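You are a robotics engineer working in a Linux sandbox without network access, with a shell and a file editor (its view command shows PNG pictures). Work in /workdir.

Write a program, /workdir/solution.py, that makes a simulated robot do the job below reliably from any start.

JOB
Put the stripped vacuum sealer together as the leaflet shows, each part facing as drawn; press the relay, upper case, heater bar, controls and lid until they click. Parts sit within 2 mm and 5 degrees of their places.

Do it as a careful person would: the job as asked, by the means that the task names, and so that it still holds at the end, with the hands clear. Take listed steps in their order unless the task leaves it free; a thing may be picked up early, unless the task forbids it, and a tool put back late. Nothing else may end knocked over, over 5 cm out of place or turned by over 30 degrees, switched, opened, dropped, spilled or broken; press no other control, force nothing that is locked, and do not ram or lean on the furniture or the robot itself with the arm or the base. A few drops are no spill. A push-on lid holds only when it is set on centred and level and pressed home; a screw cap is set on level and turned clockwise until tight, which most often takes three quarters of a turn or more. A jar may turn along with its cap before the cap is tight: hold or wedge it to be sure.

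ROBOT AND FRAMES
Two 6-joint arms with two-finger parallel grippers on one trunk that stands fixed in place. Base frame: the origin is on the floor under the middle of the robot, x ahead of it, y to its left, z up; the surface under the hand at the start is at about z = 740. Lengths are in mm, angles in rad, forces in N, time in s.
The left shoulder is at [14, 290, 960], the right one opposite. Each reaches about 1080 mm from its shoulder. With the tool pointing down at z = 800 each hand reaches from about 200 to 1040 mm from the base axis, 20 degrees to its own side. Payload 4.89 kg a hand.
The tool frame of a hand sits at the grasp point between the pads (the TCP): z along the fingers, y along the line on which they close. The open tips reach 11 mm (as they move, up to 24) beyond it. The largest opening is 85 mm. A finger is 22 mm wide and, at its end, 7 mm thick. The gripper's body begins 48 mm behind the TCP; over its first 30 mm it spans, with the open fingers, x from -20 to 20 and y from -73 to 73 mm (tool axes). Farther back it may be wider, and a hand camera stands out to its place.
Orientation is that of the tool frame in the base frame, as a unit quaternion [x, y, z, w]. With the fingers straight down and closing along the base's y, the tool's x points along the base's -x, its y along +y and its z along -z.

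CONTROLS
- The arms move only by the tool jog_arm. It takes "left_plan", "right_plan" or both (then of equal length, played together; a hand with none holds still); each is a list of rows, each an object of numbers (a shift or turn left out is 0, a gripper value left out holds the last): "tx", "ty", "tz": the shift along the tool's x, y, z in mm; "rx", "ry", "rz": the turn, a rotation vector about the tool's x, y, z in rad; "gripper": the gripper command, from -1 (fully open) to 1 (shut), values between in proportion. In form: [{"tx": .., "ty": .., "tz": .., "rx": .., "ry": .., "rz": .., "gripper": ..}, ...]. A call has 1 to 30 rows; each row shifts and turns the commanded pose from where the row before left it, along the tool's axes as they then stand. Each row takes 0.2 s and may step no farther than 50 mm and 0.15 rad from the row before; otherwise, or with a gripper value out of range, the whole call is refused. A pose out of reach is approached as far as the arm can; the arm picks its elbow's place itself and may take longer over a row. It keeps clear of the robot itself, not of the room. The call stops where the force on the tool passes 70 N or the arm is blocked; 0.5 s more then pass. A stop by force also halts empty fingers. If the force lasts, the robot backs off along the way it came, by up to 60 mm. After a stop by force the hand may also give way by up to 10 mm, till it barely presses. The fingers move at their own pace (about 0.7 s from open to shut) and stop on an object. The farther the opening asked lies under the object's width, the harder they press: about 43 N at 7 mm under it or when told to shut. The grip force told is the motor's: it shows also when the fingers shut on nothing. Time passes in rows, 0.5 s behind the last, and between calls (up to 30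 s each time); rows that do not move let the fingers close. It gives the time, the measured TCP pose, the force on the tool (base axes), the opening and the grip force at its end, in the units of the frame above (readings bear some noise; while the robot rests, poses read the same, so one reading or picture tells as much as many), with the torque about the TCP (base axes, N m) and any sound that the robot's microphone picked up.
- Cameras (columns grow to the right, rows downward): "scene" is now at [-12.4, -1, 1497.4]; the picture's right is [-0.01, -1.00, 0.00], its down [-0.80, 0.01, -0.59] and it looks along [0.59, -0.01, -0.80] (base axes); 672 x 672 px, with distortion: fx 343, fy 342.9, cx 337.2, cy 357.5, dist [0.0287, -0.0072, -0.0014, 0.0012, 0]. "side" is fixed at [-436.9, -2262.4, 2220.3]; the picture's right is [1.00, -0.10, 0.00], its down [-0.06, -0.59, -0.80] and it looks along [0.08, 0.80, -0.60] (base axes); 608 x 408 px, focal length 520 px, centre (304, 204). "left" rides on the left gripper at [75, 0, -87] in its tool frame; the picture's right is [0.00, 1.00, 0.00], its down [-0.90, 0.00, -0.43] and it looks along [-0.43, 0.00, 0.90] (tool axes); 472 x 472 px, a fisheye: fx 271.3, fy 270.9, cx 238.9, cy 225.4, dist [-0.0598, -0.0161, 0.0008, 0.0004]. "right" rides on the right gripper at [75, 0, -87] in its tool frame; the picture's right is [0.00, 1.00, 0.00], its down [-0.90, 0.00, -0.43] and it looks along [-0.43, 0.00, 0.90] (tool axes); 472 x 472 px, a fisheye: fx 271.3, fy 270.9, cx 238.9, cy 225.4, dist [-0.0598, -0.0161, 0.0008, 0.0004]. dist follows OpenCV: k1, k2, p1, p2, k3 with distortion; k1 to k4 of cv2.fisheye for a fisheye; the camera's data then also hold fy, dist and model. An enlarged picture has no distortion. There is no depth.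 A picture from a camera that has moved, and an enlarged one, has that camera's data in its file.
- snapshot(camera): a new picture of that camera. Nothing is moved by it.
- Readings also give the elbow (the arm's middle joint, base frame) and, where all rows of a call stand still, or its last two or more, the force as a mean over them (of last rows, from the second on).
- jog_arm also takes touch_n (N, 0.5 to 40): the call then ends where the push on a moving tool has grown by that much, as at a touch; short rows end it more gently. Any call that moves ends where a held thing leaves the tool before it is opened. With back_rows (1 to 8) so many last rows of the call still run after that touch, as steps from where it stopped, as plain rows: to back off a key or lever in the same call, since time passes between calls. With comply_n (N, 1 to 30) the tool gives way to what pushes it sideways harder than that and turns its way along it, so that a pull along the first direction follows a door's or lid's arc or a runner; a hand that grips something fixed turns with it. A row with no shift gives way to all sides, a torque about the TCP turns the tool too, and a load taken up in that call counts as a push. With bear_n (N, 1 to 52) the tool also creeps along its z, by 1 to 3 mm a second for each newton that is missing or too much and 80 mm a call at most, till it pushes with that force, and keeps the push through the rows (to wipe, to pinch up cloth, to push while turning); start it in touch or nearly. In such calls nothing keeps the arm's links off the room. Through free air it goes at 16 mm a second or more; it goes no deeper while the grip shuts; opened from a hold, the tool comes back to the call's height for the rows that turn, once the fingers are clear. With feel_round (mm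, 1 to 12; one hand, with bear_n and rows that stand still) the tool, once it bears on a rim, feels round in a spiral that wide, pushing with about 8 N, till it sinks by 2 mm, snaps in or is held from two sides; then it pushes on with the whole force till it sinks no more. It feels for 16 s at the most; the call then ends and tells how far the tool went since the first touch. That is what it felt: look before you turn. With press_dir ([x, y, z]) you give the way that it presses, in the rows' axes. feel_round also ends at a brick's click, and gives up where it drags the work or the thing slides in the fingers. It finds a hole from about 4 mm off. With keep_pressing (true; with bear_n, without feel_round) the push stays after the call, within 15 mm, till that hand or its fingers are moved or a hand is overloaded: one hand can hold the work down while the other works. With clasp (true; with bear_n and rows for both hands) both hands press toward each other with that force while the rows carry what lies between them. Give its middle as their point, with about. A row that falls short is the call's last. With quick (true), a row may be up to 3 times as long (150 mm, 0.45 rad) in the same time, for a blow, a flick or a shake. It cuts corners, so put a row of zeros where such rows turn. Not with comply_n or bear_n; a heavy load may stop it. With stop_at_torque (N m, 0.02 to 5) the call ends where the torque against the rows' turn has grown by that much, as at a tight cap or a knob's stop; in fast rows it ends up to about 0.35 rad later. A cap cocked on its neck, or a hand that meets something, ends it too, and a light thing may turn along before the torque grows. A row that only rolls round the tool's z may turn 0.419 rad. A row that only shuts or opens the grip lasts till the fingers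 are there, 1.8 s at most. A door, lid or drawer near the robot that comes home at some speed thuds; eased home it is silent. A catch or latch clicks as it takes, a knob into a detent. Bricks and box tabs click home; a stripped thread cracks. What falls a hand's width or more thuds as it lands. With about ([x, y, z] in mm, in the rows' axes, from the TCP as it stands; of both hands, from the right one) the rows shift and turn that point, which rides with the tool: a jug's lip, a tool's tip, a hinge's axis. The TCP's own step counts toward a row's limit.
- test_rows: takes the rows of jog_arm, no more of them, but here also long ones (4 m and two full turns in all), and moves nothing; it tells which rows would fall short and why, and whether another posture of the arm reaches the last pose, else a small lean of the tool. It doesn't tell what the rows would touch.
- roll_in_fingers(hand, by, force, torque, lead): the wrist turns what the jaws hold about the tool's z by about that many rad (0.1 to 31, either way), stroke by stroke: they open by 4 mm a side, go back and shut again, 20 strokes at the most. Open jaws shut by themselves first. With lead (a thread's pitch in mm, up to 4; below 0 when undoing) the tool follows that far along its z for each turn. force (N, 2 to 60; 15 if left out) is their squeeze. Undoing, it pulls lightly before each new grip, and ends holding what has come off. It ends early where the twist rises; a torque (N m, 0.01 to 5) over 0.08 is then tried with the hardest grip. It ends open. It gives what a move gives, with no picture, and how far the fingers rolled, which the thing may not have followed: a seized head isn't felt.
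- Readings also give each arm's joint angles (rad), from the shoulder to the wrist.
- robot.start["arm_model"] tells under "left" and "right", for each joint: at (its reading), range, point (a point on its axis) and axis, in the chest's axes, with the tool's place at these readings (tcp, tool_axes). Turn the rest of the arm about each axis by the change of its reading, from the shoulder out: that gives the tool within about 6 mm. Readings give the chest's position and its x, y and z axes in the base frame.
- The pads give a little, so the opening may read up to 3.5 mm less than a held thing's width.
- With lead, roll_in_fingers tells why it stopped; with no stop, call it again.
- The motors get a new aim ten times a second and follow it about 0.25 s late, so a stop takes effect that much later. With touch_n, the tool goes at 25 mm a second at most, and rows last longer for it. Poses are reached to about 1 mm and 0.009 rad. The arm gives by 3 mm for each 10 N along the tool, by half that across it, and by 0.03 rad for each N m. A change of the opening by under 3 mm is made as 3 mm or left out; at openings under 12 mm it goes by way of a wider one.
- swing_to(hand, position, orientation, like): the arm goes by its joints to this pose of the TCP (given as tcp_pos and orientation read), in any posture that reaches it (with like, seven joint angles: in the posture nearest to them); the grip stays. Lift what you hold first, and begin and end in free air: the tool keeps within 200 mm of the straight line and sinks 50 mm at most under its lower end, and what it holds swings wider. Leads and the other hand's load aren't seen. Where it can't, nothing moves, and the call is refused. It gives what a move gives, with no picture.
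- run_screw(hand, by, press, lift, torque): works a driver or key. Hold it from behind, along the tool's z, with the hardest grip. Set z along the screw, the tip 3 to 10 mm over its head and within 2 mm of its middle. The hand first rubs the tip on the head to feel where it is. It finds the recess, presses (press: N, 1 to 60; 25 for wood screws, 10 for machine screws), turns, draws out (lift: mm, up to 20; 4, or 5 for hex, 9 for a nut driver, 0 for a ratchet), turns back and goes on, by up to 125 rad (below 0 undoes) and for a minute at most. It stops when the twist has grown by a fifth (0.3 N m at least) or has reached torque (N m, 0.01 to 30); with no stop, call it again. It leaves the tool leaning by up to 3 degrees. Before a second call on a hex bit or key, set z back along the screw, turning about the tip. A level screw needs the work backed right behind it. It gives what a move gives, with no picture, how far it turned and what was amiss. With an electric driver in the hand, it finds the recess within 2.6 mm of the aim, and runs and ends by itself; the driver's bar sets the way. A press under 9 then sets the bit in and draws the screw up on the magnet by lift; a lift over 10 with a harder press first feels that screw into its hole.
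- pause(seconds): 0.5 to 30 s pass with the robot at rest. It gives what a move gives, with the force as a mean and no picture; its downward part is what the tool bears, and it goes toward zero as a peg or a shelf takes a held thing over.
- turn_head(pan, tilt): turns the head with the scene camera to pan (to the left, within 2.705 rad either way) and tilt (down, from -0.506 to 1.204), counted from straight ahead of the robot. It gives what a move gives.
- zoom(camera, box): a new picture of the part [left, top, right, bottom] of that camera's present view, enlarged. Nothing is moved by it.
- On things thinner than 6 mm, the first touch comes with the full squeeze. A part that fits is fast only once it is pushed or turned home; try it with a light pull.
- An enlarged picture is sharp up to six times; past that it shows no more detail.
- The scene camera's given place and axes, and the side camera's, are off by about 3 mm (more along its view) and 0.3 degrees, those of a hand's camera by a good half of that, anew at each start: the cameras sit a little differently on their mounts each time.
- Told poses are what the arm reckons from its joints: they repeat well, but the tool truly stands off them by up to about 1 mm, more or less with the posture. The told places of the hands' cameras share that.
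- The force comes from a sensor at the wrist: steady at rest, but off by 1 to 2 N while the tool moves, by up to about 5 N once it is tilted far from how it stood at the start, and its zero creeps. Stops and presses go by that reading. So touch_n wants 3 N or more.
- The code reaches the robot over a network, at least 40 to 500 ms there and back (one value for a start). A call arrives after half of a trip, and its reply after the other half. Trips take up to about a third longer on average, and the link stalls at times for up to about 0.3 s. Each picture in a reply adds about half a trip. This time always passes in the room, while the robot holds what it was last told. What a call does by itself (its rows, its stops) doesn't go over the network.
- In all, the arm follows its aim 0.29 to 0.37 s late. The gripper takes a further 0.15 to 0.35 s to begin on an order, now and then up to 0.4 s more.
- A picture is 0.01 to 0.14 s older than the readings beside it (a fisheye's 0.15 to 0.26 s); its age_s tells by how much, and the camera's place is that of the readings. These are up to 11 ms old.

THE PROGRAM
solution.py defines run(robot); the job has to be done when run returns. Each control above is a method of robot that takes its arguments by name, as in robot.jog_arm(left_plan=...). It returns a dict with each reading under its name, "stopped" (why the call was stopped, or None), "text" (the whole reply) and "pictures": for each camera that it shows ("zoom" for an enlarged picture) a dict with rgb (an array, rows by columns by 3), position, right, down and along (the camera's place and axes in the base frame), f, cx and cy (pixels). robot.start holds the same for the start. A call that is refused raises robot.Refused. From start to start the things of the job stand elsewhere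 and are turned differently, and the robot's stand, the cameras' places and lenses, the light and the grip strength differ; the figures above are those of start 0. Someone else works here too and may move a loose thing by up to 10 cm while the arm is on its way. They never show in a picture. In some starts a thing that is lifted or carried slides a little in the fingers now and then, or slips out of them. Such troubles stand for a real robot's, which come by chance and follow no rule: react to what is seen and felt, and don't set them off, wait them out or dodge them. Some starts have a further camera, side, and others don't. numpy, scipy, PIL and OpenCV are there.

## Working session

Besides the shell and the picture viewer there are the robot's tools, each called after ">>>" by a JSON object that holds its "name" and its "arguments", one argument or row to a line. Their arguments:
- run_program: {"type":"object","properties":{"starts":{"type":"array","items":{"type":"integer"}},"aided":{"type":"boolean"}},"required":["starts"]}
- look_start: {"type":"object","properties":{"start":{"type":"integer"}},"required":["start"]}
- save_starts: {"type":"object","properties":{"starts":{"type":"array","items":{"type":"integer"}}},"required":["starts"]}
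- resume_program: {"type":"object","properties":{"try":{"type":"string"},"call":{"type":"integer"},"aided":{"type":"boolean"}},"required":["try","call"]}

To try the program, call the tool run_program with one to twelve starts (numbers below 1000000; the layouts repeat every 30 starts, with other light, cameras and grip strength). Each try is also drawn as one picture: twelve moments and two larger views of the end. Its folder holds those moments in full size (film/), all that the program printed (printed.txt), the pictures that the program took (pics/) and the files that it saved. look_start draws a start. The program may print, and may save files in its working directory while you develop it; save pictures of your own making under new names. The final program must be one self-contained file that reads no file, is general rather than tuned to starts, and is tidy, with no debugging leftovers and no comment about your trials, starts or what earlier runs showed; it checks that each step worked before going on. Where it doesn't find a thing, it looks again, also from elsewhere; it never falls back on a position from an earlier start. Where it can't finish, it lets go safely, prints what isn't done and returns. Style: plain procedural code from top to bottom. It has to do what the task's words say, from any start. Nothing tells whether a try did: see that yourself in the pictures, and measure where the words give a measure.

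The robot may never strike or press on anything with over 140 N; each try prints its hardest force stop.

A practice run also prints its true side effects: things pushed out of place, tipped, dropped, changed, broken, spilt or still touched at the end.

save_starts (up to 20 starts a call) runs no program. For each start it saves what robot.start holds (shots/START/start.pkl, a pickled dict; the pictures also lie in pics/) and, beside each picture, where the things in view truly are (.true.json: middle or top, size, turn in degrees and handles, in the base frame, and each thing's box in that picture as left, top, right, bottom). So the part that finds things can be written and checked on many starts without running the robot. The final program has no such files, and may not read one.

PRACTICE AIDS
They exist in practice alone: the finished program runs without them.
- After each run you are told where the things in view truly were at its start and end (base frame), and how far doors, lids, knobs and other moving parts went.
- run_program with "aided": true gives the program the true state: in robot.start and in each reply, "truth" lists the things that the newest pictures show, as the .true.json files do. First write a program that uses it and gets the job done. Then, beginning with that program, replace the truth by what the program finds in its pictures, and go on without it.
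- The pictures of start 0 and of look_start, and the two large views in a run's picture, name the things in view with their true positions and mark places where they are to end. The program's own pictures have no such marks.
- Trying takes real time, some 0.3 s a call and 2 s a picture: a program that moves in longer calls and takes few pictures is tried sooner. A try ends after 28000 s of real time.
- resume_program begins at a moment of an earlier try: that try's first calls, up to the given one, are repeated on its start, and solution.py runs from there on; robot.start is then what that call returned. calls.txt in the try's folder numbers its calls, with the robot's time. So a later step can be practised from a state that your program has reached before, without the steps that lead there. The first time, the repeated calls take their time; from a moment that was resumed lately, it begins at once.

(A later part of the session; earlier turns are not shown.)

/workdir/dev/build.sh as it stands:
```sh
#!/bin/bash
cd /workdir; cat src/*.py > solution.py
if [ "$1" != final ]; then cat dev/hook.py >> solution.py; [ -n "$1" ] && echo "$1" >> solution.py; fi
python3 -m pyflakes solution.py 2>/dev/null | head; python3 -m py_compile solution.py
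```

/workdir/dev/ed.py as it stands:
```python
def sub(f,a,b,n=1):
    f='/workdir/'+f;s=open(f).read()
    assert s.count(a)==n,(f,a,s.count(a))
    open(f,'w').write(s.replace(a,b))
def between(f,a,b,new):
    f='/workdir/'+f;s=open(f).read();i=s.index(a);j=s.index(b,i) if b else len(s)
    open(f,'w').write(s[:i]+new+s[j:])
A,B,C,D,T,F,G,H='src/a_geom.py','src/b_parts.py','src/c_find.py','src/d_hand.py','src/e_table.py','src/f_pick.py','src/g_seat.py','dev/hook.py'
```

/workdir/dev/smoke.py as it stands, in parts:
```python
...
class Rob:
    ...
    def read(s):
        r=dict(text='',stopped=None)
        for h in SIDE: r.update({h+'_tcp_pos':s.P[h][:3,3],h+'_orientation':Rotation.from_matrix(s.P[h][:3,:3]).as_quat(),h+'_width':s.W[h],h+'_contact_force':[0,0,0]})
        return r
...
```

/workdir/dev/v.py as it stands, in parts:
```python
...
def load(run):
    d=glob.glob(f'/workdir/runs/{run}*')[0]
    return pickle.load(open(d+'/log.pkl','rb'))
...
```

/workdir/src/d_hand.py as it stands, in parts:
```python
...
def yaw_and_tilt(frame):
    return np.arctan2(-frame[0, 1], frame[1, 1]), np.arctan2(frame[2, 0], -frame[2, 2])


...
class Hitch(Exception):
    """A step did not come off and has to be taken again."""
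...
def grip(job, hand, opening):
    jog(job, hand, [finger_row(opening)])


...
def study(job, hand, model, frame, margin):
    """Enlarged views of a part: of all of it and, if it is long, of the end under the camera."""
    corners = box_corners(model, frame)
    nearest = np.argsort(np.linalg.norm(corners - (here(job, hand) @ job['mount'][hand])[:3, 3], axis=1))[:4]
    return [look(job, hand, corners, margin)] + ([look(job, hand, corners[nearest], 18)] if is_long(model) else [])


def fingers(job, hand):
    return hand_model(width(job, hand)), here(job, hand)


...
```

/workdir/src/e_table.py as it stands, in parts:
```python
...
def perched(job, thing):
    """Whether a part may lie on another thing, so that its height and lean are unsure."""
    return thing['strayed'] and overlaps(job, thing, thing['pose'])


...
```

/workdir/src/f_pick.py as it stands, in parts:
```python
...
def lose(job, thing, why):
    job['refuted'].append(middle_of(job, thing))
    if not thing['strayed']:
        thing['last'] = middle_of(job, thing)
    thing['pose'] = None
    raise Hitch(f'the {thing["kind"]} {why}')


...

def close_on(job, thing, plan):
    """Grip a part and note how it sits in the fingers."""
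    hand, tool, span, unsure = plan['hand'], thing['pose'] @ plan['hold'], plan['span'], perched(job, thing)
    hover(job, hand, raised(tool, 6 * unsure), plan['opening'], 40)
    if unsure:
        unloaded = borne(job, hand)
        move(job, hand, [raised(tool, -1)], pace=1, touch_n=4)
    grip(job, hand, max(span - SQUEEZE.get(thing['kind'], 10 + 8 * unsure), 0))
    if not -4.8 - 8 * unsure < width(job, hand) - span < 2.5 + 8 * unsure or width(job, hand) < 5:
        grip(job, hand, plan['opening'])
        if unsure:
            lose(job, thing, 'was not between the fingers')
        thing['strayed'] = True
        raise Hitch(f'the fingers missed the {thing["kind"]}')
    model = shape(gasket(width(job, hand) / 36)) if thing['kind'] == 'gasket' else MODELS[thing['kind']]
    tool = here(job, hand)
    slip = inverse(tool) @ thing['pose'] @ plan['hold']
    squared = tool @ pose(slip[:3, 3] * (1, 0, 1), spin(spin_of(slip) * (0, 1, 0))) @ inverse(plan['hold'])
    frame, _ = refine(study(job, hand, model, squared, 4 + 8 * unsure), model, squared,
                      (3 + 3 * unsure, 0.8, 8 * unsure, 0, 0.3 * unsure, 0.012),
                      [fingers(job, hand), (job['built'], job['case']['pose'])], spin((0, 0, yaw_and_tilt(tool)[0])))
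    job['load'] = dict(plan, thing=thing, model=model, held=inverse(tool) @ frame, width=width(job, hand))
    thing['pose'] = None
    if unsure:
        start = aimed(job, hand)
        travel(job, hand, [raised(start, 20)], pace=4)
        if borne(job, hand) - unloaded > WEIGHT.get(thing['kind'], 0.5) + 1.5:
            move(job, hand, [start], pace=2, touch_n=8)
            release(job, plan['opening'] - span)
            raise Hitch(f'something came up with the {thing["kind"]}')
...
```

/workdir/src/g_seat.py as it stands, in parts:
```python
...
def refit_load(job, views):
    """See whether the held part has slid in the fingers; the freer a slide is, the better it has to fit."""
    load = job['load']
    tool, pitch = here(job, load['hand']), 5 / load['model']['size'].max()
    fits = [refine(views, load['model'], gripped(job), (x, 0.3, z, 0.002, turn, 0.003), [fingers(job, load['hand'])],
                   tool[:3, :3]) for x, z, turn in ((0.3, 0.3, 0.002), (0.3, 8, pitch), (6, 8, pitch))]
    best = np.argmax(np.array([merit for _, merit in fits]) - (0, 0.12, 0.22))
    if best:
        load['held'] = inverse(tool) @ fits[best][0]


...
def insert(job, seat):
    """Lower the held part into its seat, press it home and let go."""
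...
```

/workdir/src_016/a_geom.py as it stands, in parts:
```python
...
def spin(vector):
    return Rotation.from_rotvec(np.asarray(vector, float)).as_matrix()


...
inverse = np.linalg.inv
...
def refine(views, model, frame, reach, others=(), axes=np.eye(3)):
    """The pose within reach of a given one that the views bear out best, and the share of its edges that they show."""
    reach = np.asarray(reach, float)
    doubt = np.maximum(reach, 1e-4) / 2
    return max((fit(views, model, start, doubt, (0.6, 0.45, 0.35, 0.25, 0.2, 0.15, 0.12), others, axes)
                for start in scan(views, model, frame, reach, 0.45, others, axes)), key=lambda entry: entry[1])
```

View /workdir/pics/m.png

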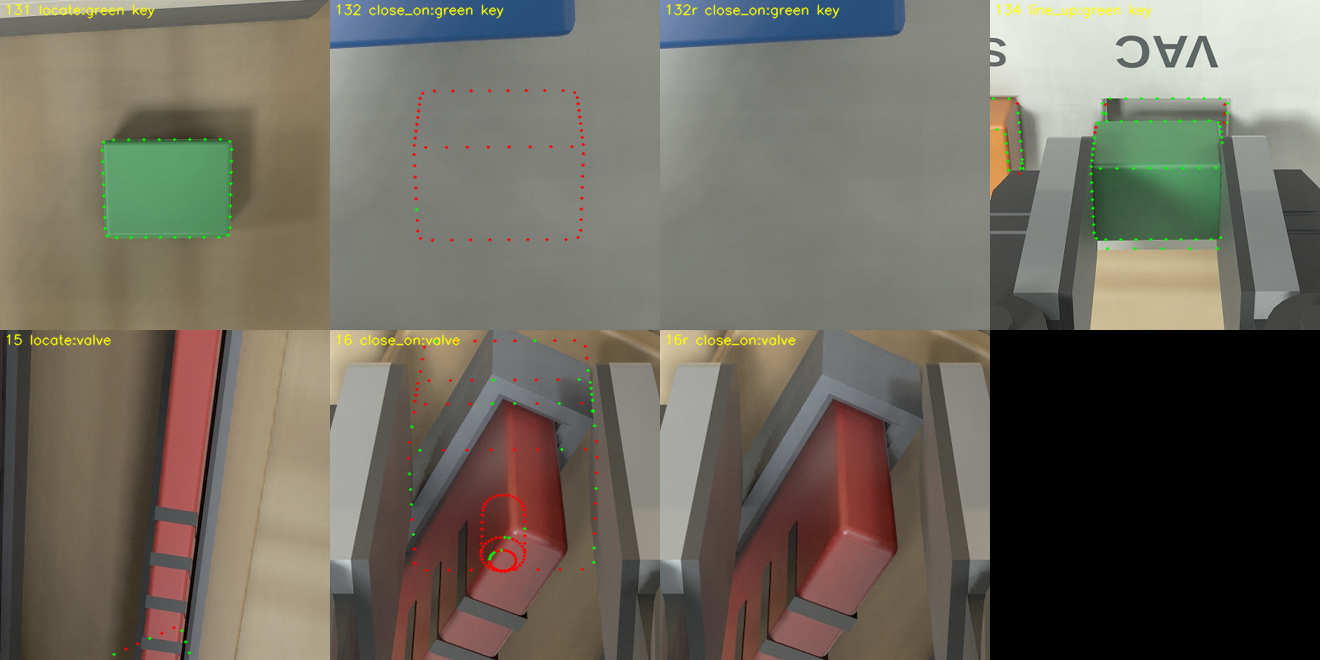

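```bash
cd /workdir/dev; cat > /tmp/e1.py <<'EOF'
from ed import *
sub(F,"""    frame, _ = refine(study(job, hand, model, squared, 4 + 8 * unsure), model, squared,
                      (3 + 3 * unsure, 0.8, 8 * unsure, 0, 0.3 * unsure, 0.012),
                      [fingers(job, hand), (job['built'], job['case']['pose'])], spin((0, 0, yaw_and_tilt(tool)[0])))
""","""    frame, merit = refine(study(job, hand, model, squared, 4 + 8 * unsure), model, squared,
                          (3 + 3 * unsure, 0.8, 8 * unsure, 0, 0.3 * unsure, 0.012),
                          [fingers(job, hand), (job['built'], job['case']['pose'])], spin((0, 0, yaw_and_tilt(tool)[0])))
    if 0 < merit < 0.3 and not unsure:
        miss(job, thing, plan, 'was not gripped as planned')
""")
sub(F,"""        grip(job, hand, plan['opening'])
        if unsure:
            lose(job, thing, 'was not between the fingers')
        thing['strayed'] = True
        raise Hitch(f'the fingers missed the {thing["kind"]}')
""","""        miss(job, thing, plan, 'was not between the fingers')
""")
sub(F,"def close_on(job, thing, plan):",'''def miss(job, thing, plan, why):
    """Give up a grip."""
    grip(job, plan['hand'], plan['opening'])
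    if perched(job, thing):
        lose(job, thing, why)
    thing['strayed'] = True
    raise Hitch(f'the {thing["kind"]} {why}')


def close_on(job, thing, plan):''')
sub(G,"""    if best:
        load['held'] = inverse(tool) @ fits[best][0]
""","""    if fits[best][1] < 0.35 and not load['thing']['strayed']:
        load['thing']['strayed'] = True
        raise Hitch(f'the {load["thing"]["kind"]} has slid in the fingers')
    if best:
        load['held'] = inverse(tool) @ fits[best][0]
""")
EOF
python3 -c "import sys;sys.path.insert(0,'.');exec(open('/tmp/e1.py').read())"; cd ..; cat src/c_find.py; bash dev/build.sh
```

```text
# ---------------------------------------------------------------- searching pictures for parts
# A colour is log(red / green) and log(green / blue), their tolerance, and its range of log brightness beside the wood.

COLOURS = {
    'wood': (0.165, 0.295, 0.05, -1.0, 0.6), 'lit wood': (0.165, 0.295, 0.05, -0.3, 0.6),
    'white': (0.01, 0.035, 0.06, -0.2, 1.2),
    'grey': (-0.02, -0.04, 0.05, -0.7, 0.4), 'metal': (0.01, 0.04, 0.055, -0.7, 0.6),
    'dark': (-0.03, -0.04, 0.065, -1.3, -0.3), 'black': (0.01, -0.01, 0.08, -3.0, -0.7),
    'cream': (0.07, 0.16, 0.045, -0.4, 0.8), 'brown': (0.37, 0.47, 0.1, -1.2, 0.0),
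    'red': (0.95, 0.12, 0.25, -1.5, 0.2), 'wine': (0.75, 0.1, 0.3, -2.5, -0.5),
    'orange': (0.6, 0.88, 0.2, -1.2, 0.4), 'yellow': (0.2, 1.3, 0.28, -1.3, 0.4),
    'green': (-0.75, 0.52, 0.25, -1.5, 0.3), 'teal': (-0.65, 0.02, 0.17, -0.9, 0.5),
    'sky': (-0.27, -0.17, 0.09, -0.7, 0.6), 'blue': (-0.6, -0.65, 0.22, -1.2, 0.3),
    'purple': (0.3, -0.6, 0.18, -1.2, 0.4),
}
TABLE = 740.0
WAYS = 8
CHANNELS = {name: WAYS + n for n, name in enumerate(COLOURS)}


def tones(rgb):
    red, green, blue = np.log(np.moveaxis(rgb, -1, 0).astype(np.float32) + 4)
    return np.stack([red - green, green - blue, (red + green + blue) / 3], -1)


def colour_cast(rgb, cast=(0, 0), reaches=(0.18, 0.12, 0.08)):
    """The tint of the camera and the light, from the table's colour in a picture."""
    chroma = tones(cv2.blur(rgb, (3, 3)))[::3, ::3, :2].reshape(-1, 2) - COLOURS['wood'][:2]
    for reach in reaches:
        near = np.linalg.norm(chroma - cast, axis=1) < reach
        cast = np.median(chroma[near], 0) if near.mean() > 0.1 else cast
    return cast


def chart(view, cast, shrink):
    """A smaller copy of a view with maps of its edges, by direction, and of each colour."""
    shrink = max(shrink, 1)
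    image, rgb = (cv2.resize(view[k].astype(np.float32), None, fx=1 / shrink, fy=1 / shrink,
                             interpolation=cv2.INTER_AREA) for k in ('image', 'rgb'))
    across, down = (cv2.Sobel(image, cv2.CV_32F, a, 1 - a) / 4 for a in (1, 0))
    whole = (across ** 2 + down ** 2).sum(-1) + 1e-6
    clear = whole / (whole + (2.5 * np.percentile(whole, 40) ** 0.5 + view['grain']) ** 2)
    maps = []
    for angle in np.arange(WAYS) * np.pi / WAYS:
        share = ((float(np.cos(angle)) * across + float(np.sin(angle)) * down) ** 2).sum(-1) / whole
        maps.append(cv2.dilate(clear * share ** 3, np.ones((3, 3), np.uint8)))
    tone = tones(cv2.GaussianBlur(rgb, (0, 0), 0.6))
    glare = np.clip((rgb.max(-1) - 238) / 70, 0, 0.2)
    light = None
    for first, second, tolerance, darkest, brightest in COLOURS.values():
        hue = np.array([first + cast[0], second + cast[1]], np.float32)
        way = unit(hue)
        bleached = np.clip((hue - tone[..., :2]) @ way, 0, np.minimum(glare, hue @ way))
        off = ((tone[..., :2] - hue + bleached[..., None] * way) ** 2).sum(-1) / tolerance ** 2
        if light is None:
            wood = (off < 2).astype(np.float32) + 1e-4
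            light = tone[..., 2] - cv2.blur(wood * tone[..., 2], (151, 151)) / cv2.blur(wood, (151, 151))
        off += (light - np.clip(light, darkest, brightest)) ** 2 / 0.2 ** 2
        maps.append(1 / (1 + (off / 4) ** 2))
    return dict(frame=view['frame'], f=view['f'] / shrink, centre=(view['centre'] + 0.5) / shrink - 0.5,
                image=image, maps=np.pad(np.array(maps, np.float32), ((0, 0), (1, 1), (1, 1))))


def edge_ways(sheet, points, ways):
    """The edge maps in which edges through the points show."""
    along = project(sheet, points + ways) - project(sheet, points)
    return np.round(np.arctan2(along[:, 0], -along[:, 1]) * WAYS / np.pi).astype(int) % WAYS


def unexplained(sheet, known):
    """A chart with less of what the known (model, frame) pairs account for: their edges and their colours."""
    maps, expected = sheet['maps'].copy(), np.zeros(sheet['maps'].shape[1:], np.uint8)
    solids = [(carry(frame, solid['corners']), solid['colour']) for model, frame in known for solid in model['solids']]
    for corners, colour in sorted(solids, key=lambda solid: solid[0][:, 2].max()):
        cv2.fillConvexPoly(expected, cv2.convexHull(project(sheet, corners).astype(np.int32) + 1), CHANNELS.get(colour, 0))
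    maps[CHANNELS['wood'] + 1:] *= 1 - 0.6 * np.take_along_axis(maps, expected[None], 0) * (expected > 0)
    kept = np.ones_like(maps[:WAYS])
    for model, frame in known:
        seen, points, _, _ = edges_in(sheet, model, frame)
        ways = model['ways'][seen] @ frame[:3, :3].T
        strokes = np.round(project(sheet, points[:, None] + ways[:, None] * [[-2], [2]]) + 1).astype(np.int32)
        channels, wide = edge_ways(sheet, points, ways), int(4 / pixel_size(sheet, frame[:3, 3]).clip(0.5)) + 2
        for way in range(WAYS):
            cv2.polylines(kept[way], strokes[(channels - way + 1) % WAYS < 3], False, 0.45, wide)
    maps[:WAYS] *= kept
    return dict(sheet, maps=maps)


def stencil(model, frame, eye, others=()):
    """What an eye should see of a model: its edge points, coloured points on it, and points just beside it."""
    seen = in_sight(model, frame, eye, others)
    seen = seen[np.linspace(0, len(seen) - 1, min(len(seen), 90)).astype(int)]
    local = carry(inverse(frame), eye)
    aims = model['middle'] + SCATTER[:320, ::2] * (model['size'] + 14 + 0.1 * model['size'][:2].min())
    rays = unit(aims - local)
    reach = strike(model, local[None], rays)
    channels = np.array([CHANNELS.get(solid['colour'], 0) for solid in model['solids']])[reach.argmin(1)]
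    on, beside = np.isfinite(reach.min(1)) & (channels > 0), np.isinf(strike(model, local[None], rays, 2.5).min(1))
    for other, place in others:
        free = ~hidden(other, place, carry(frame, aims), eye)
        on, beside = on & free, beside & free
    on, beside = np.flatnonzero(on)[:70], np.flatnonzero(beside)[:30]
    return dict(seen=seen, on=local + rays[on] * reach[on].min(1, keepdims=True), channels=channels[on],
                beside=aims[beside])


def likeness(sheet, model, frame, marks, shifts):
    """How like the model a chart looks at each shift of its pose: in edges, and in colours on it and round it."""
    seen, channels = marks['seen'], marks['channels']
    if not len(seen) or not len(channels):
        return np.zeros((2, len(shifts)))
    edge = carry(frame, model['points'][seen])
    ways = edge_ways(sheet, edge + shifts.mean(0), model['ways'][seen] @ frame[:3, :3].T)
    points = np.vstack([edge, carry(frame, marks['on']), carry(frame, marks['beside'])])
    local = (carry(inverse(sheet['frame']), points).T[:, :, None].astype(np.float32)
             + (shifts @ sheet['frame'][:3, :3]).T[:, None].astype(np.float32))
    _, rows, columns = sheet['maps'].shape
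    x, y = (np.clip(local[k] / local[2] * np.float32(sheet['f']) + np.float32(sheet['centre'][k] + 1.5), 0,
                    size - 1).astype(np.int32) for k, size in enumerate((columns, rows)))
    cells = np.split(y * columns + x, np.cumsum([len(seen), len(channels)]))
    maps = sheet['maps'].reshape(len(sheet['maps']), -1)
    counts = np.bincount(channels)
    edges = np.average(maps[ways[:, None], cells[0]], 0, model['weight'][seen])
    colours = np.average(maps[channels[:, None], cells[1]], 0, counts[channels] ** -0.3)
    apart = (maps[CHANNELS['wood']][cells[2]] + 1 - maps[np.flatnonzero(counts)[:, None, None], cells[2]].max(0)).sum(0)
    return np.array([edges, colours * (0.2 + 0.4 * (apart + 1) / (len(cells[2]) + 0.5))])


def search(sheet, model, rest, places, step, others=()):
    """The likeliest poses of a model that rests as given, turned any way, with its middle over one of the places."""
    if not len(places):
        return []
    eye, found = sheet['frame'][:3, 3], []
    span = 2 * np.pi / (model['symmetry'] if rest[2, 2] > 0.9 else 1)
    count = int(np.ceil(span * np.linalg.norm(np.abs(rest[:2, :3]) @ model['size']) / 2 / min(1.3 * step, 8)))
    cells = (places[:, :2] - places[:, :2].min(0)) // 220 @ (1, 100)
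    for cell in np.unique(cells):
        spots = places[cells == cell]
        middle = spots.mean(0)
        for n in range(count):
            frame = flat(*middle, span * n / count) @ rest
            if n % max(int(count * 0.4 / span), 1) == 0:
                marks = stencil(model, frame, eye, others)
            scores = likeness(sheet, model, frame, marks, spots - middle).prod(0)
            found += [(scores[k], pose(spots[k] - middle) @ frame) for k in np.argsort(-scores)[:2]]
    found.sort(key=lambda entry: -entry[0])
    kept = []
    for score, frame in found[:300]:
        if score > 0.5 * found[0][0] and not any(alike(model, frame, other, 2.5 * step) for _, other in kept):
            kept.append((score, frame))
    return kept


def twins(model):
    """The turns that leave a model looking as it did."""
    return [flat(0, 0, 0, 2 * np.pi * n / model['symmetry']) for n in range(model['symmetry'])]


def alike(model, frame, other, within_mm):
    corners = model['middle'] + model['size'] * np.array([(1, 1, 1), (-1, -1, 1), (1, -1, -1)]) / 2
    return any(np.linalg.norm(carry(frame @ twin, corners) - carry(other, corners), axis=1).max() < within_mm
               for twin in twins(model))


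def resting(model, turn=(0, 0, 0)):
    """The pose of a turned model that lies on the level z = 0 with its middle over the origin."""
    frame = pose(axes=spin(turn))
    return pose([*-carry(frame, model['middle'])[:2], -carry(frame, model['corners'])[:, 2].min()]) @ frame


def levelled(model, frame):
    """The pose turned about the model's middle till its nearest side is level."""
    top = frame[:3, np.abs(frame[2, :3]).argmax()]
    top = top * np.sign(top[2])
    turn = unit(np.cross(top, UP)) * np.arccos(min(top[2], 1))
    return nudge(frame, carry(frame, model['middle']), np.r_[0, 0, 0, turn])


def sightings(view, sheet, model, rests, places, step, others=(), most=6, play=1e-4):
    """Search, fit the best finds and rate them: (rating, pose), the best first. With a play of 1, their height and
    lean are fitted too. Of two poses that both fit, the one that explains more edges wins."""
    rough, found, eye = [], [], view['frame'][:3, 3]
    for _, frame in sorted((find for rest in rests for find in search(sheet, model, rest, places, step, others)),
                           key=lambda entry: -entry[0]):
        if len(rough) < most and sum(np.linalg.norm(carry(frame - other, model['middle'])) < 30 for other in rough) < 8:
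            rough.append(frame)
    for frame in rough:
        frame, merit = fit([view], model, frame, (5, 5, 5 * play, 0.15 * play, 0.15 * play, 0.2), step * np.array(
            [0.6, 0.5, 0.35, 0.25, 0.15, 0.08, 0.05]), others)
        edges, colours = likeness(sheet, model, frame, stencil(model, frame, eye, others), np.zeros((1, 3)))[:, 0]
        found.append((min(merit, 1.3 * edges) * colours, model['weight'][in_sight(model, frame, eye)].sum(), frame))
    richest = max((edges for _, edges, _ in found), default=1)
    return sorted(((rating * (edges / richest) ** 0.2, frame) for rating, edges, frame in found),
                  key=lambda entry: -entry[0])


def corner_cuts(view, model, frame, way):
    """Seen from straight above, how many more millimetres are cut off a block's corners at one end than at the other."""
    axes = np.array([way, np.cross(UP, way)])
    corners = box_corners(model, frame)
    half = np.ptp(corners @ axes.T, axis=0) / 2
    steps = np.stack(np.meshgrid(*(np.arange(-h - 3, h + 3, 0.1) for h in half)), -1)
    middle = np.r_[corners.mean(0)[:2], corners[:, 2].max() - 1]
    chroma = sample(tones(cv2.GaussianBlur(view['rgb'], (0, 0), 1.2))[..., :2], project(view, middle + steps @ axes))
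    beyond = (np.abs(steps) - half).max(-1)
    own, table = (np.linalg.norm(chroma - np.median(chroma[zone], 0), axis=-1) for zone in (beyond < -1, beyond > 1.5))
    inside = cv2.morphologyEx(((own < table) & (beyond < 1.5)).astype(np.uint8), cv2.MORPH_OPEN, np.ones((5, 5)))
    reach = (steps[inside > 0] @ np.array([(1, 0), (1, 1), (1, -1), (-1, 0), (-1, 1), (-1, -1)]).T).max(0, initial=0)
    return reach @ (2, -1, -1, -2, 1, 1)


def foot_found(view, model, frame):
    """A plain block fills the same room in several poses; only its foot is chamfered. Gives the pose that the view shows."""
    poses = [frame @ nudge(np.eye(4), model['middle'], np.r_[0, 0, 0, turn.as_rotvec()]) for turn in Rotation.create_group('O')
             if np.abs(np.abs(turn.apply(model['size'])) - model['size']).max() < 1]
    lying = [(corner_cuts(view, model, other, -other[:3, 2]), other) for other in poses if abs(other[2, 2]) < 0.5]
    standing = [(0.8, other) for other in poses if other[2, 2] > 0.5]
    return max(standing + lying, key=lambda entry: entry[0])[1]


def grid(low, high, step, z):
    x, y = np.meshgrid(np.arange(low[0], high[0] + step / 2, step), np.arange(low[1], high[1] + step / 2, step))
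    return np.column_stack([x.ravel(), y.ravel(), np.full(x.size, z)])


def likely_places(sheet, model, places):
    """Those places that have enough of the model's colours about them."""
    width = np.sort(model['size'])[1]
    side = int(1.5 * width / pixel_size(sheet, places.mean(0))) | 1
    colours = sheet['maps'][[CHANNELS[c] for c in {solid['colour'] for solid in model['solids']} if c]].max(0)
    share = look_up(cv2.blur(colours, (side, side)), project(sheet, places + model['middle'] * (0, 0, 1)) + 1)
    return places[share > np.clip(0.5 * share.max(), 0.06, 0.4 if width > 100 else 0.15)]


def mosaic(tiles):
    """One picture out of enlarged pictures that a camera took from one place."""
    f = tiles[0]['f']
    corners = np.array([(np.array([[0.5], [len(t['rgb']) - 1]]) - (t['cx'], t['cy'])) * f / t['f'] for t in tiles])
    low, high = corners[:, 0].min(0), corners[:, 1].max(0)
    size = tuple(int(n) for n in high - low)
    canvas = np.zeros(size[::-1] + (3,), np.uint8)
    for tile in tiles:
        scale = f / tile['f']
        warp = np.column_stack([np.eye(2) * scale, (0.5 - np.array([tile['cx'], tile['cy']])) * scale - low])
        cv2.warpAffine(tile['rgb'], warp, size, canvas, borderMode=cv2.BORDER_TRANSPARENT)
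    return dict(tiles[0], rgb=canvas, cx=0.5 - low[0], cy=0.5 - low[1])
```

```bash
cd /workdir; cat src/a_geom.py
```

```text
from functools import lru_cache

import cv2
import numpy as np
from scipy.spatial.transform import Rotation

# ---------------------------------------------------------------- poses


def spin(vector):
    return Rotation.from_rotvec(np.asarray(vector, float)).as_matrix()


def spin_of(matrix):
    return Rotation.from_matrix(matrix[:3, :3]).as_rotvec()


def pose(place=(0, 0, 0), axes=None):
    result = np.eye(4)
    result[:3, 3] = place
    if axes is not None:
        result[:3, :3] = axes
    return result


def flat(x, y, z, yaw=0.0):
    return pose((x, y, z), spin((0, 0, yaw)))


def carry(frame, points):
    return np.asarray(points, float) @ frame[:3, :3].T + frame[:3, 3]


def unit(vectors):
    return vectors / np.maximum(np.linalg.norm(vectors, axis=-1, keepdims=True), 1e-9)


def wrap(angle):
    return (angle + np.pi) % (2 * np.pi) - np.pi


inverse = np.linalg.inv
UP = np.array([0.0, 0, 1])

# ---------------------------------------------------------------- shapes
# A shape is a list of pieces. A piece has bounding planes (it hides what lies behind it), edges, or both.
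# An edge is a row: its two ends, the normals of its two faces, and 1 where it shows as a crease.


def prism(rings, colour=None, drawn=True):
    """A convex solid through a stack of equally long, anticlockwise rings of points."""
    rings = np.asarray(rings, float)
    after = np.roll(rings, -1, 1)
    count = rings.shape[1]
    sides = unit(np.cross(after[:-1] - rings[:-1] + after[1:] - rings[1:], rings[1:] - rings[:-1]))
    axis = unit(np.cross(rings[0, 1] - rings[0, 0], rings[0, 2] - rings[0, 1]))
    caps = np.tile(axis, (1, count, 1))
    layers = np.concatenate([-caps, sides, caps])
    around = np.concatenate([rings, after, layers[:-1], layers[1:]], -1).reshape(-1, 12)
    upward = np.concatenate([rings[:-1], rings[1:], np.roll(sides, 1, 1), sides], -1).reshape(-1, 12)
    edges = np.vstack([around, upward])
    edges = np.column_stack([edges, (edges[:, 6:9] * edges[:, 9:12]).sum(1) < 0.8])
    normals = np.vstack([sides.reshape(-1, 3), -axis, axis])
    anchors = np.vstack([rings[:-1].reshape(-1, 3), rings[0, 0], rings[-1, 0]])
    return dict(planes=np.column_stack([normals, (normals * anchors).sum(1)]), corners=rings.reshape(-1, 3),
                edges=edges if drawn else edges[:0], colour=colour)


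def oblong(x, y, length, width, z, cut=0.0):
    a, b = length / 2, width / 2
    if not cut:
        return [(x + a, y - b, z), (x + a, y + b, z), (x - a, y + b, z), (x - a, y - b, z)]
    return [(x + u, y + v, z) for u, v in ((a, cut - b), (a, b - cut), (a - cut, b), (cut - a, b),
                                           (-a, b - cut), (-a, cut - b), (cut - a, -b), (a - cut, -b))]


def block(x, y, length, width, low, high, colour=None, foot=0.0, head=0.0, cut=0.0, drawn=True):
    """An upright box, with chamfers round its foot and head and on its upright edges."""
    steps = ([(low, foot)] if foot else []) + [(low + foot, 0), (high - head, 0)] + ([(high, head)] if head else [])
    return prism([oblong(x, y, length - 2 * i, width - 2 * i, z, cut) for z, i in steps], colour, drawn)


def drum(x, y, steps, colour=None, lying=False):
    """A round solid through (height, radius) steps; a lying one has its axis along x, at (y, z) = (x, y)."""
    turns = np.arange(32) * np.pi / 16
    rings = np.array([np.column_stack([x + r * np.cos(turns), y + r * np.sin(turns), z + 0 * turns])
                      for z, r in steps])
    return prism(rings[..., [2, 0, 1]] if lying else rings, colour)


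def lines(points, closed=True, normal=(0, 0, 1)):
    points = np.asarray(points, float)
    ends = np.column_stack([points, np.roll(points, -1, 0)])[:None if closed else -1]
    return dict(edges=np.column_stack([ends, np.tile([*normal, *normal, 1], (len(ends), 1))]))


def circle(x, y, z, radius):
    turns = np.arange(16) * np.pi / 8
    return lines(np.column_stack([x + radius * np.cos(turns), y + radius * np.sin(turns), z + 0 * turns]))


def slab(x, y, length, width, low, high, holes, colour=None):
    """The hiding pieces of a plate with holes (x, y, length, width) right through it."""
    cuts = sorted({y - width / 2, y + width / 2} | {h[1] + s * h[3] / 2 for h in holes for s in (-1, 1)})
    pieces = []
    for near, far in zip(cuts, cuts[1:]):
        crossed = sorted(h for h in holes if abs((near + far) / 2 - h[1]) < h[3] / 2)
        ends = [x - length / 2] + [h[0] + s * h[2] / 2 for h in crossed for s in (-1, 1)] + [x + length / 2]
        pieces += [block((a + b) / 2, (near + far) / 2, b - a, far - near, low, high, colour, drawn=False)
                   for a, b in zip(ends[::2], ends[1::2])]
    return pieces


def recess(x, y, length, width, low, high):
    return [lines(oblong(x, y, length, width, z)) for z in (low, high)]


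def hollow(x, y, length, width, inner_length, inner_width, low, high, colour=None, floor=None):
    """Four walls round a hole."""
    return ([dict(edges=block(x, y, length, width, low, high)['edges'])]
            + recess(x, y, inner_length, inner_width, low if floor is None else floor, high)
            + slab(x, y, length, width, low, high, [(x, y, inner_length, inner_width)], colour))


def moved(piece, by):
    result = dict(piece, edges=piece['edges'] + np.r_[by, by, np.zeros(7)])
    if 'planes' in piece:
        normals = piece['planes'][:, :3]
        result.update(corners=piece['corners'] + by,
                      planes=np.column_stack([normals, piece['planes'][:, 3] + normals @ by]))
    return result


def shape(pieces):
    """Join the pieces and set points along their edges; those on long edges count for less."""
    solids = [p for p in pieces if 'planes' in p]
    edges = np.vstack([p['edges'] for p in pieces])
    lengths = np.linalg.norm(edges[:, 3:6] - edges[:, :3], axis=1)
    counts = np.maximum(np.round(lengths / np.clip(lengths / 8, 1.3, 5)), 1).astype(int)
    index = np.repeat(np.arange(len(edges)), counts)
    share = np.concatenate([(np.arange(n) + 0.5) / n for n in counts])
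    rows = edges[index]
    corners = np.vstack([edges[:, :3], edges[:, 3:6]] + [p['corners'] for p in solids])
    return dict(edges=edges, index=index, share=share, solids=solids, corners=corners,
                points=rows[:, :3] + share[:, None] * (rows[:, 3:6] - rows[:, :3]),
                ways=unit(rows[:, 3:6] - rows[:, :3]), faces=rows[:, 6:12].reshape(-1, 2, 3),
                crease=rows[:, 12] > 0, weight=np.minimum(lengths / 1.3, np.sqrt(12 / lengths)).clip(0, 1)[index],
                planes=np.vstack([p['planes'] for p in solids]),
                starts=np.cumsum([0] + [len(p['planes']) for p in solids[:-1]]),
                middle=(corners.min(0) + corners.max(0)) / 2, size=np.ptp(corners, axis=0))


def box_points(middle, size, spacing):
    steps = [np.linspace(-0.5, 0.5, int(extent / spacing) + 2) for extent in size]
    shares = np.stack(np.meshgrid(*steps), -1).reshape(-1, 3)
    return middle + size * shares[np.abs(shares).max(1) == 0.5]


def box_corners(model, frame, margin=0):
    return carry(frame, box_points(model['middle'], model['size'] + 2 * margin, 1e3))


def strike(model, origins, rays, swell=0.0):
    """How far each ray runs before it enters each solid of the model; infinite where it misses."""
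    normals, offsets = model['planes'][:, :3], model['planes'][:, 3]
    rate = rays @ normals.T
    reach = (offsets + swell - origins @ normals.T) / np.where(np.abs(rate) < 1e-9, 1e-9, rate)
    enter = np.maximum(np.maximum.reduceat(np.where(rate <= -1e-9, reach, 0), model['starts'], 1), 0)
    leave = np.minimum.reduceat(np.where(rate > -1e-9, reach, 1e9), model['starts'], 1)
    return np.where(leave > enter + 0.02, enter, np.inf)


def hidden(model, frame, points, eye):
    back = inverse(frame)
    points = carry(back, points)
    return np.isfinite(strike(model, points, unit(carry(back, eye) - points), -0.05)).any(1)


def in_sight(model, frame, eye, others=(), among=True):
    """The indices of the model's edge points that an eye sees, past the other (model, frame) pairs."""
    local = carry(inverse(frame), eye)
    facing = np.einsum('ijk,ik->ij', model['faces'], local - model['points']) > 0
    seen = np.flatnonzero(among & ((facing[:, 0] != facing[:, 1]) | (model['crease'] & facing.any(1))))
    for other, place in [(model, frame), *others]:
        seen = seen[~hidden(other, place, carry(frame, model['points'][seen]), eye)]
    return seen


# ---------------------------------------------------------------- fitting shapes to pictures
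# A view holds a picture without distortion: image, f, centre and the camera's frame.

SCATTER = (np.arange(5000)[:, None] * 1.1127757 ** -np.arange(1.0, 7) + 0.5) % 1 - 0.5


def project(view, points):
    local = carry(inverse(view['frame']), points)
    return view['f'] * local[..., :2] / np.maximum(local[..., 2:], 1) + view['centre']


def sample(image, pixels):
    grid = pixels.astype(np.float32).reshape(len(pixels), -1, 2)
    found = cv2.remap(image, grid, None, cv2.INTER_LINEAR, borderMode=cv2.BORDER_REPLICATE)
    return found.reshape(pixels.shape[:-1] + image.shape[2:])


def look_up(image, pixels):
    x, y = np.moveaxis(np.clip(np.round(pixels), 0, np.array(image.shape[1::-1]) - 1).astype(int), -1, 0)
    return image[y, x]


def within(view, pixels):
    return ((pixels > 4) & (pixels < np.array(view['image'].shape[1::-1]) - 5)).all(-1)


def edges_in(view, model, frame, others=()):
    """The visible edge points that lie within the picture: indices, places, pixels and pixel normals."""
    points = carry(frame, model['points'])
    pixels = project(view, points)
    seen = in_sight(model, frame, view['frame'][:3, 3], others, within(view, pixels))
    along = project(view, points[seen] + model['ways'][seen] @ frame[:3, :3].T) - pixels[seen]
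    return seen, points[seen], pixels[seen], unit(along)[:, ::-1] * (1, -1)


def contrast(view, pixels, normals, reach):
    """How clear an edge there is, from 0 to 1, at each whole pixel across the given edge points."""
    across = np.arange(-reach - 2, reach + 3)[None, :, None, None] * normals[:, None, None]
    along = np.array([-3, -1.5, 0, 1.5, 3])[None, None, :, None] * (normals[:, ::-1] * (1, -1))[:, None, None]
    profile = sample(view['image'], pixels[:, None, None] + across + along).mean(2)
    slope = np.linalg.norm(profile[:, 2:] - profile[:, :-2], axis=-1)
    before, here, after = slope[:, :-2], slope[:, 1:-1], slope[:, 2:]
    peak = (here >= before) & (here > after)
    offset = np.arange(-reach, reach + 1) + 0.5 * (after - before) / np.maximum(2 * here - before - after, 1e-6)
    return np.where(peak, here ** 2 / (here ** 2 + view['grain'] ** 2), 0), np.where(peak, offset, 0)


def match(view, pixels, normals, spread):
    """For each edge point, the offset of the likeliest edge in the picture and the trust in it."""
    clear, offset = contrast(view, pixels, normals, int(2.5 * spread) + 1)
    merit = clear * np.exp(-0.5 * (offset / spread) ** 2)
    best = (np.arange(len(pixels)), merit.argmax(1))
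    return offset[best], merit[best]


def pull(view, points, normals, pivot):
    """How far each edge point moves across its edge, in pixels, for a shift in space and a turn about the pivot."""
    local = carry(inverse(view['frame']), points)
    slope = np.column_stack([normals, -(normals * local[:, :2]).sum(1) / local[:, 2]])
    rows = (slope * view['f'] / local[:, 2:]) @ view['frame'][:3, :3].T
    return np.column_stack([rows, np.cross(points - pivot, rows)])


def nudge(frame, pivot, step):
    turn = spin(step[3:])
    return pose(pivot + step[:3] - turn @ pivot, turn) @ frame


def camera_frame(picture):
    return pose(picture['position'], spin(spin_of(np.column_stack([picture[k] for k in ('right', 'down', 'along')]))))


def make_view(picture, frame):
    image = cv2.GaussianBlur((picture['rgb'].astype(np.float32) + 8) ** 0.7, (0, 0), 0.8)
    slope = np.linalg.norm(cv2.blur(image[:, 2:] - image[:, :-2], (1, 7)), axis=-1)
    return dict(frame=frame, f=picture['f'], centre=np.array([picture['cx'], picture['cy']]) - 0.5,
                rgb=picture['rgb'], image=image, grain=3.5 * float(np.percentile(slope, 40)) + 0.1)


def pixel_size(view, point):
    return carry(inverse(view['frame']), point)[2] / view['f']


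def fit(views, model, frame, doubt, spreads, others=(), axes=np.eye(3)):
    """Draw a pose onto the pictures' edges. Doubt is how far it may shift along and turn about the axes.
    Gives the pose and the share of its edges that the pictures bear out."""
    first, merit = frame, 0.0
    basis = np.kron(np.eye(2), axes)
    stiffness = basis @ np.diag(np.asarray(doubt, float) ** -2) @ basis.T
    for spread in spreads:
        pivot = carry(frame, model['middle'])
        normal = stiffness.copy()
        drive = stiffness @ np.r_[carry(first, model['middle']) - pivot, spin_of(first @ inverse(frame))]
        merits, weights = [], []
        for view in views:
            seen, points, pixels, normals = edges_in(view, model, frame, others)
            if len(seen) < 4:
                continue
            size = pixel_size(view, points.mean(0))
            blur = max(spread / size, 1.1)
            offsets, trust = match(view, pixels, normals, blur)
            rows = pull(view, points, normals, pivot)
            weight = trust * model['weight'][seen] / blur ** 2
            normal += rows.T @ (rows * weight[:, None])
            drive += rows.T @ (weight * offsets)
            merits.append(trust)
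            weights.append(model['weight'][seen])
        if not merits:
            return frame, 0.0
        merit = float(np.average(np.concatenate(merits), weights=np.concatenate(weights)))
        frame = nudge(frame, pivot, np.linalg.solve(normal, drive))
    return frame, merit


def scan(views, model, frame, reach, leeway, others, axes):
    """Of many poses within reach (shifts along and turns about the axes), the few whose edges match best."""
    pivot = carry(frame, model['middle'])
    steps = 2 * SCATTER * reach @ np.kron(np.eye(2), axes).T
    scores = np.zeros(len(steps))
    for view in views:
        seen, points, pixels, normals = edges_in(view, model, frame, others)
        some = slice(None, None, len(seen) // 700 + 1)
        if len(seen) >= 4:
            offsets = np.round(pull(view, points[some], normals[some], pivot) @ steps.T).astype(int).clip(-120, 120)
            most, blur = np.abs(offsets).max() + 2, max(leeway / pixel_size(view, points.mean(0)), 0.8)
            clear = contrast(view, pixels[some], normals[some], most)[0]
            eased = np.max([np.roll(clear, k, 1) * np.exp(-0.5 * (k / blur) ** 2)
                            for k in range(-int(2.5 * blur), int(2.5 * blur) + 1)], 0)
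            scores += model['weight'][seen][some] @ np.take_along_axis(eased, offsets + most, 1)
    corners, found = box_corners(model, np.eye(4)), []
    for step in steps[np.argsort(-scores * (1 - 0.02 * (SCATTER ** 2).sum(1)))[:150]]:
        tried = nudge(frame, pivot, step)
        if len(found) < 3 and all(np.abs(carry(tried - other, corners)).max() > 3 * leeway for other in found):
            found.append(tried)
    return found


def refine(views, model, frame, reach, others=(), axes=np.eye(3)):
    """The pose within reach of a given one that the views bear out best, and the share of its edges that they show."""
    reach = np.asarray(reach, float)
    doubt = np.maximum(reach, 1e-4) / 2
    return max((fit(views, model, start, doubt, (0.6, 0.45, 0.35, 0.25, 0.2, 0.15, 0.12), others, axes)
                for start in scan(views, model, frame, reach, 0.45, others, axes)), key=lambda entry: entry[1])
```

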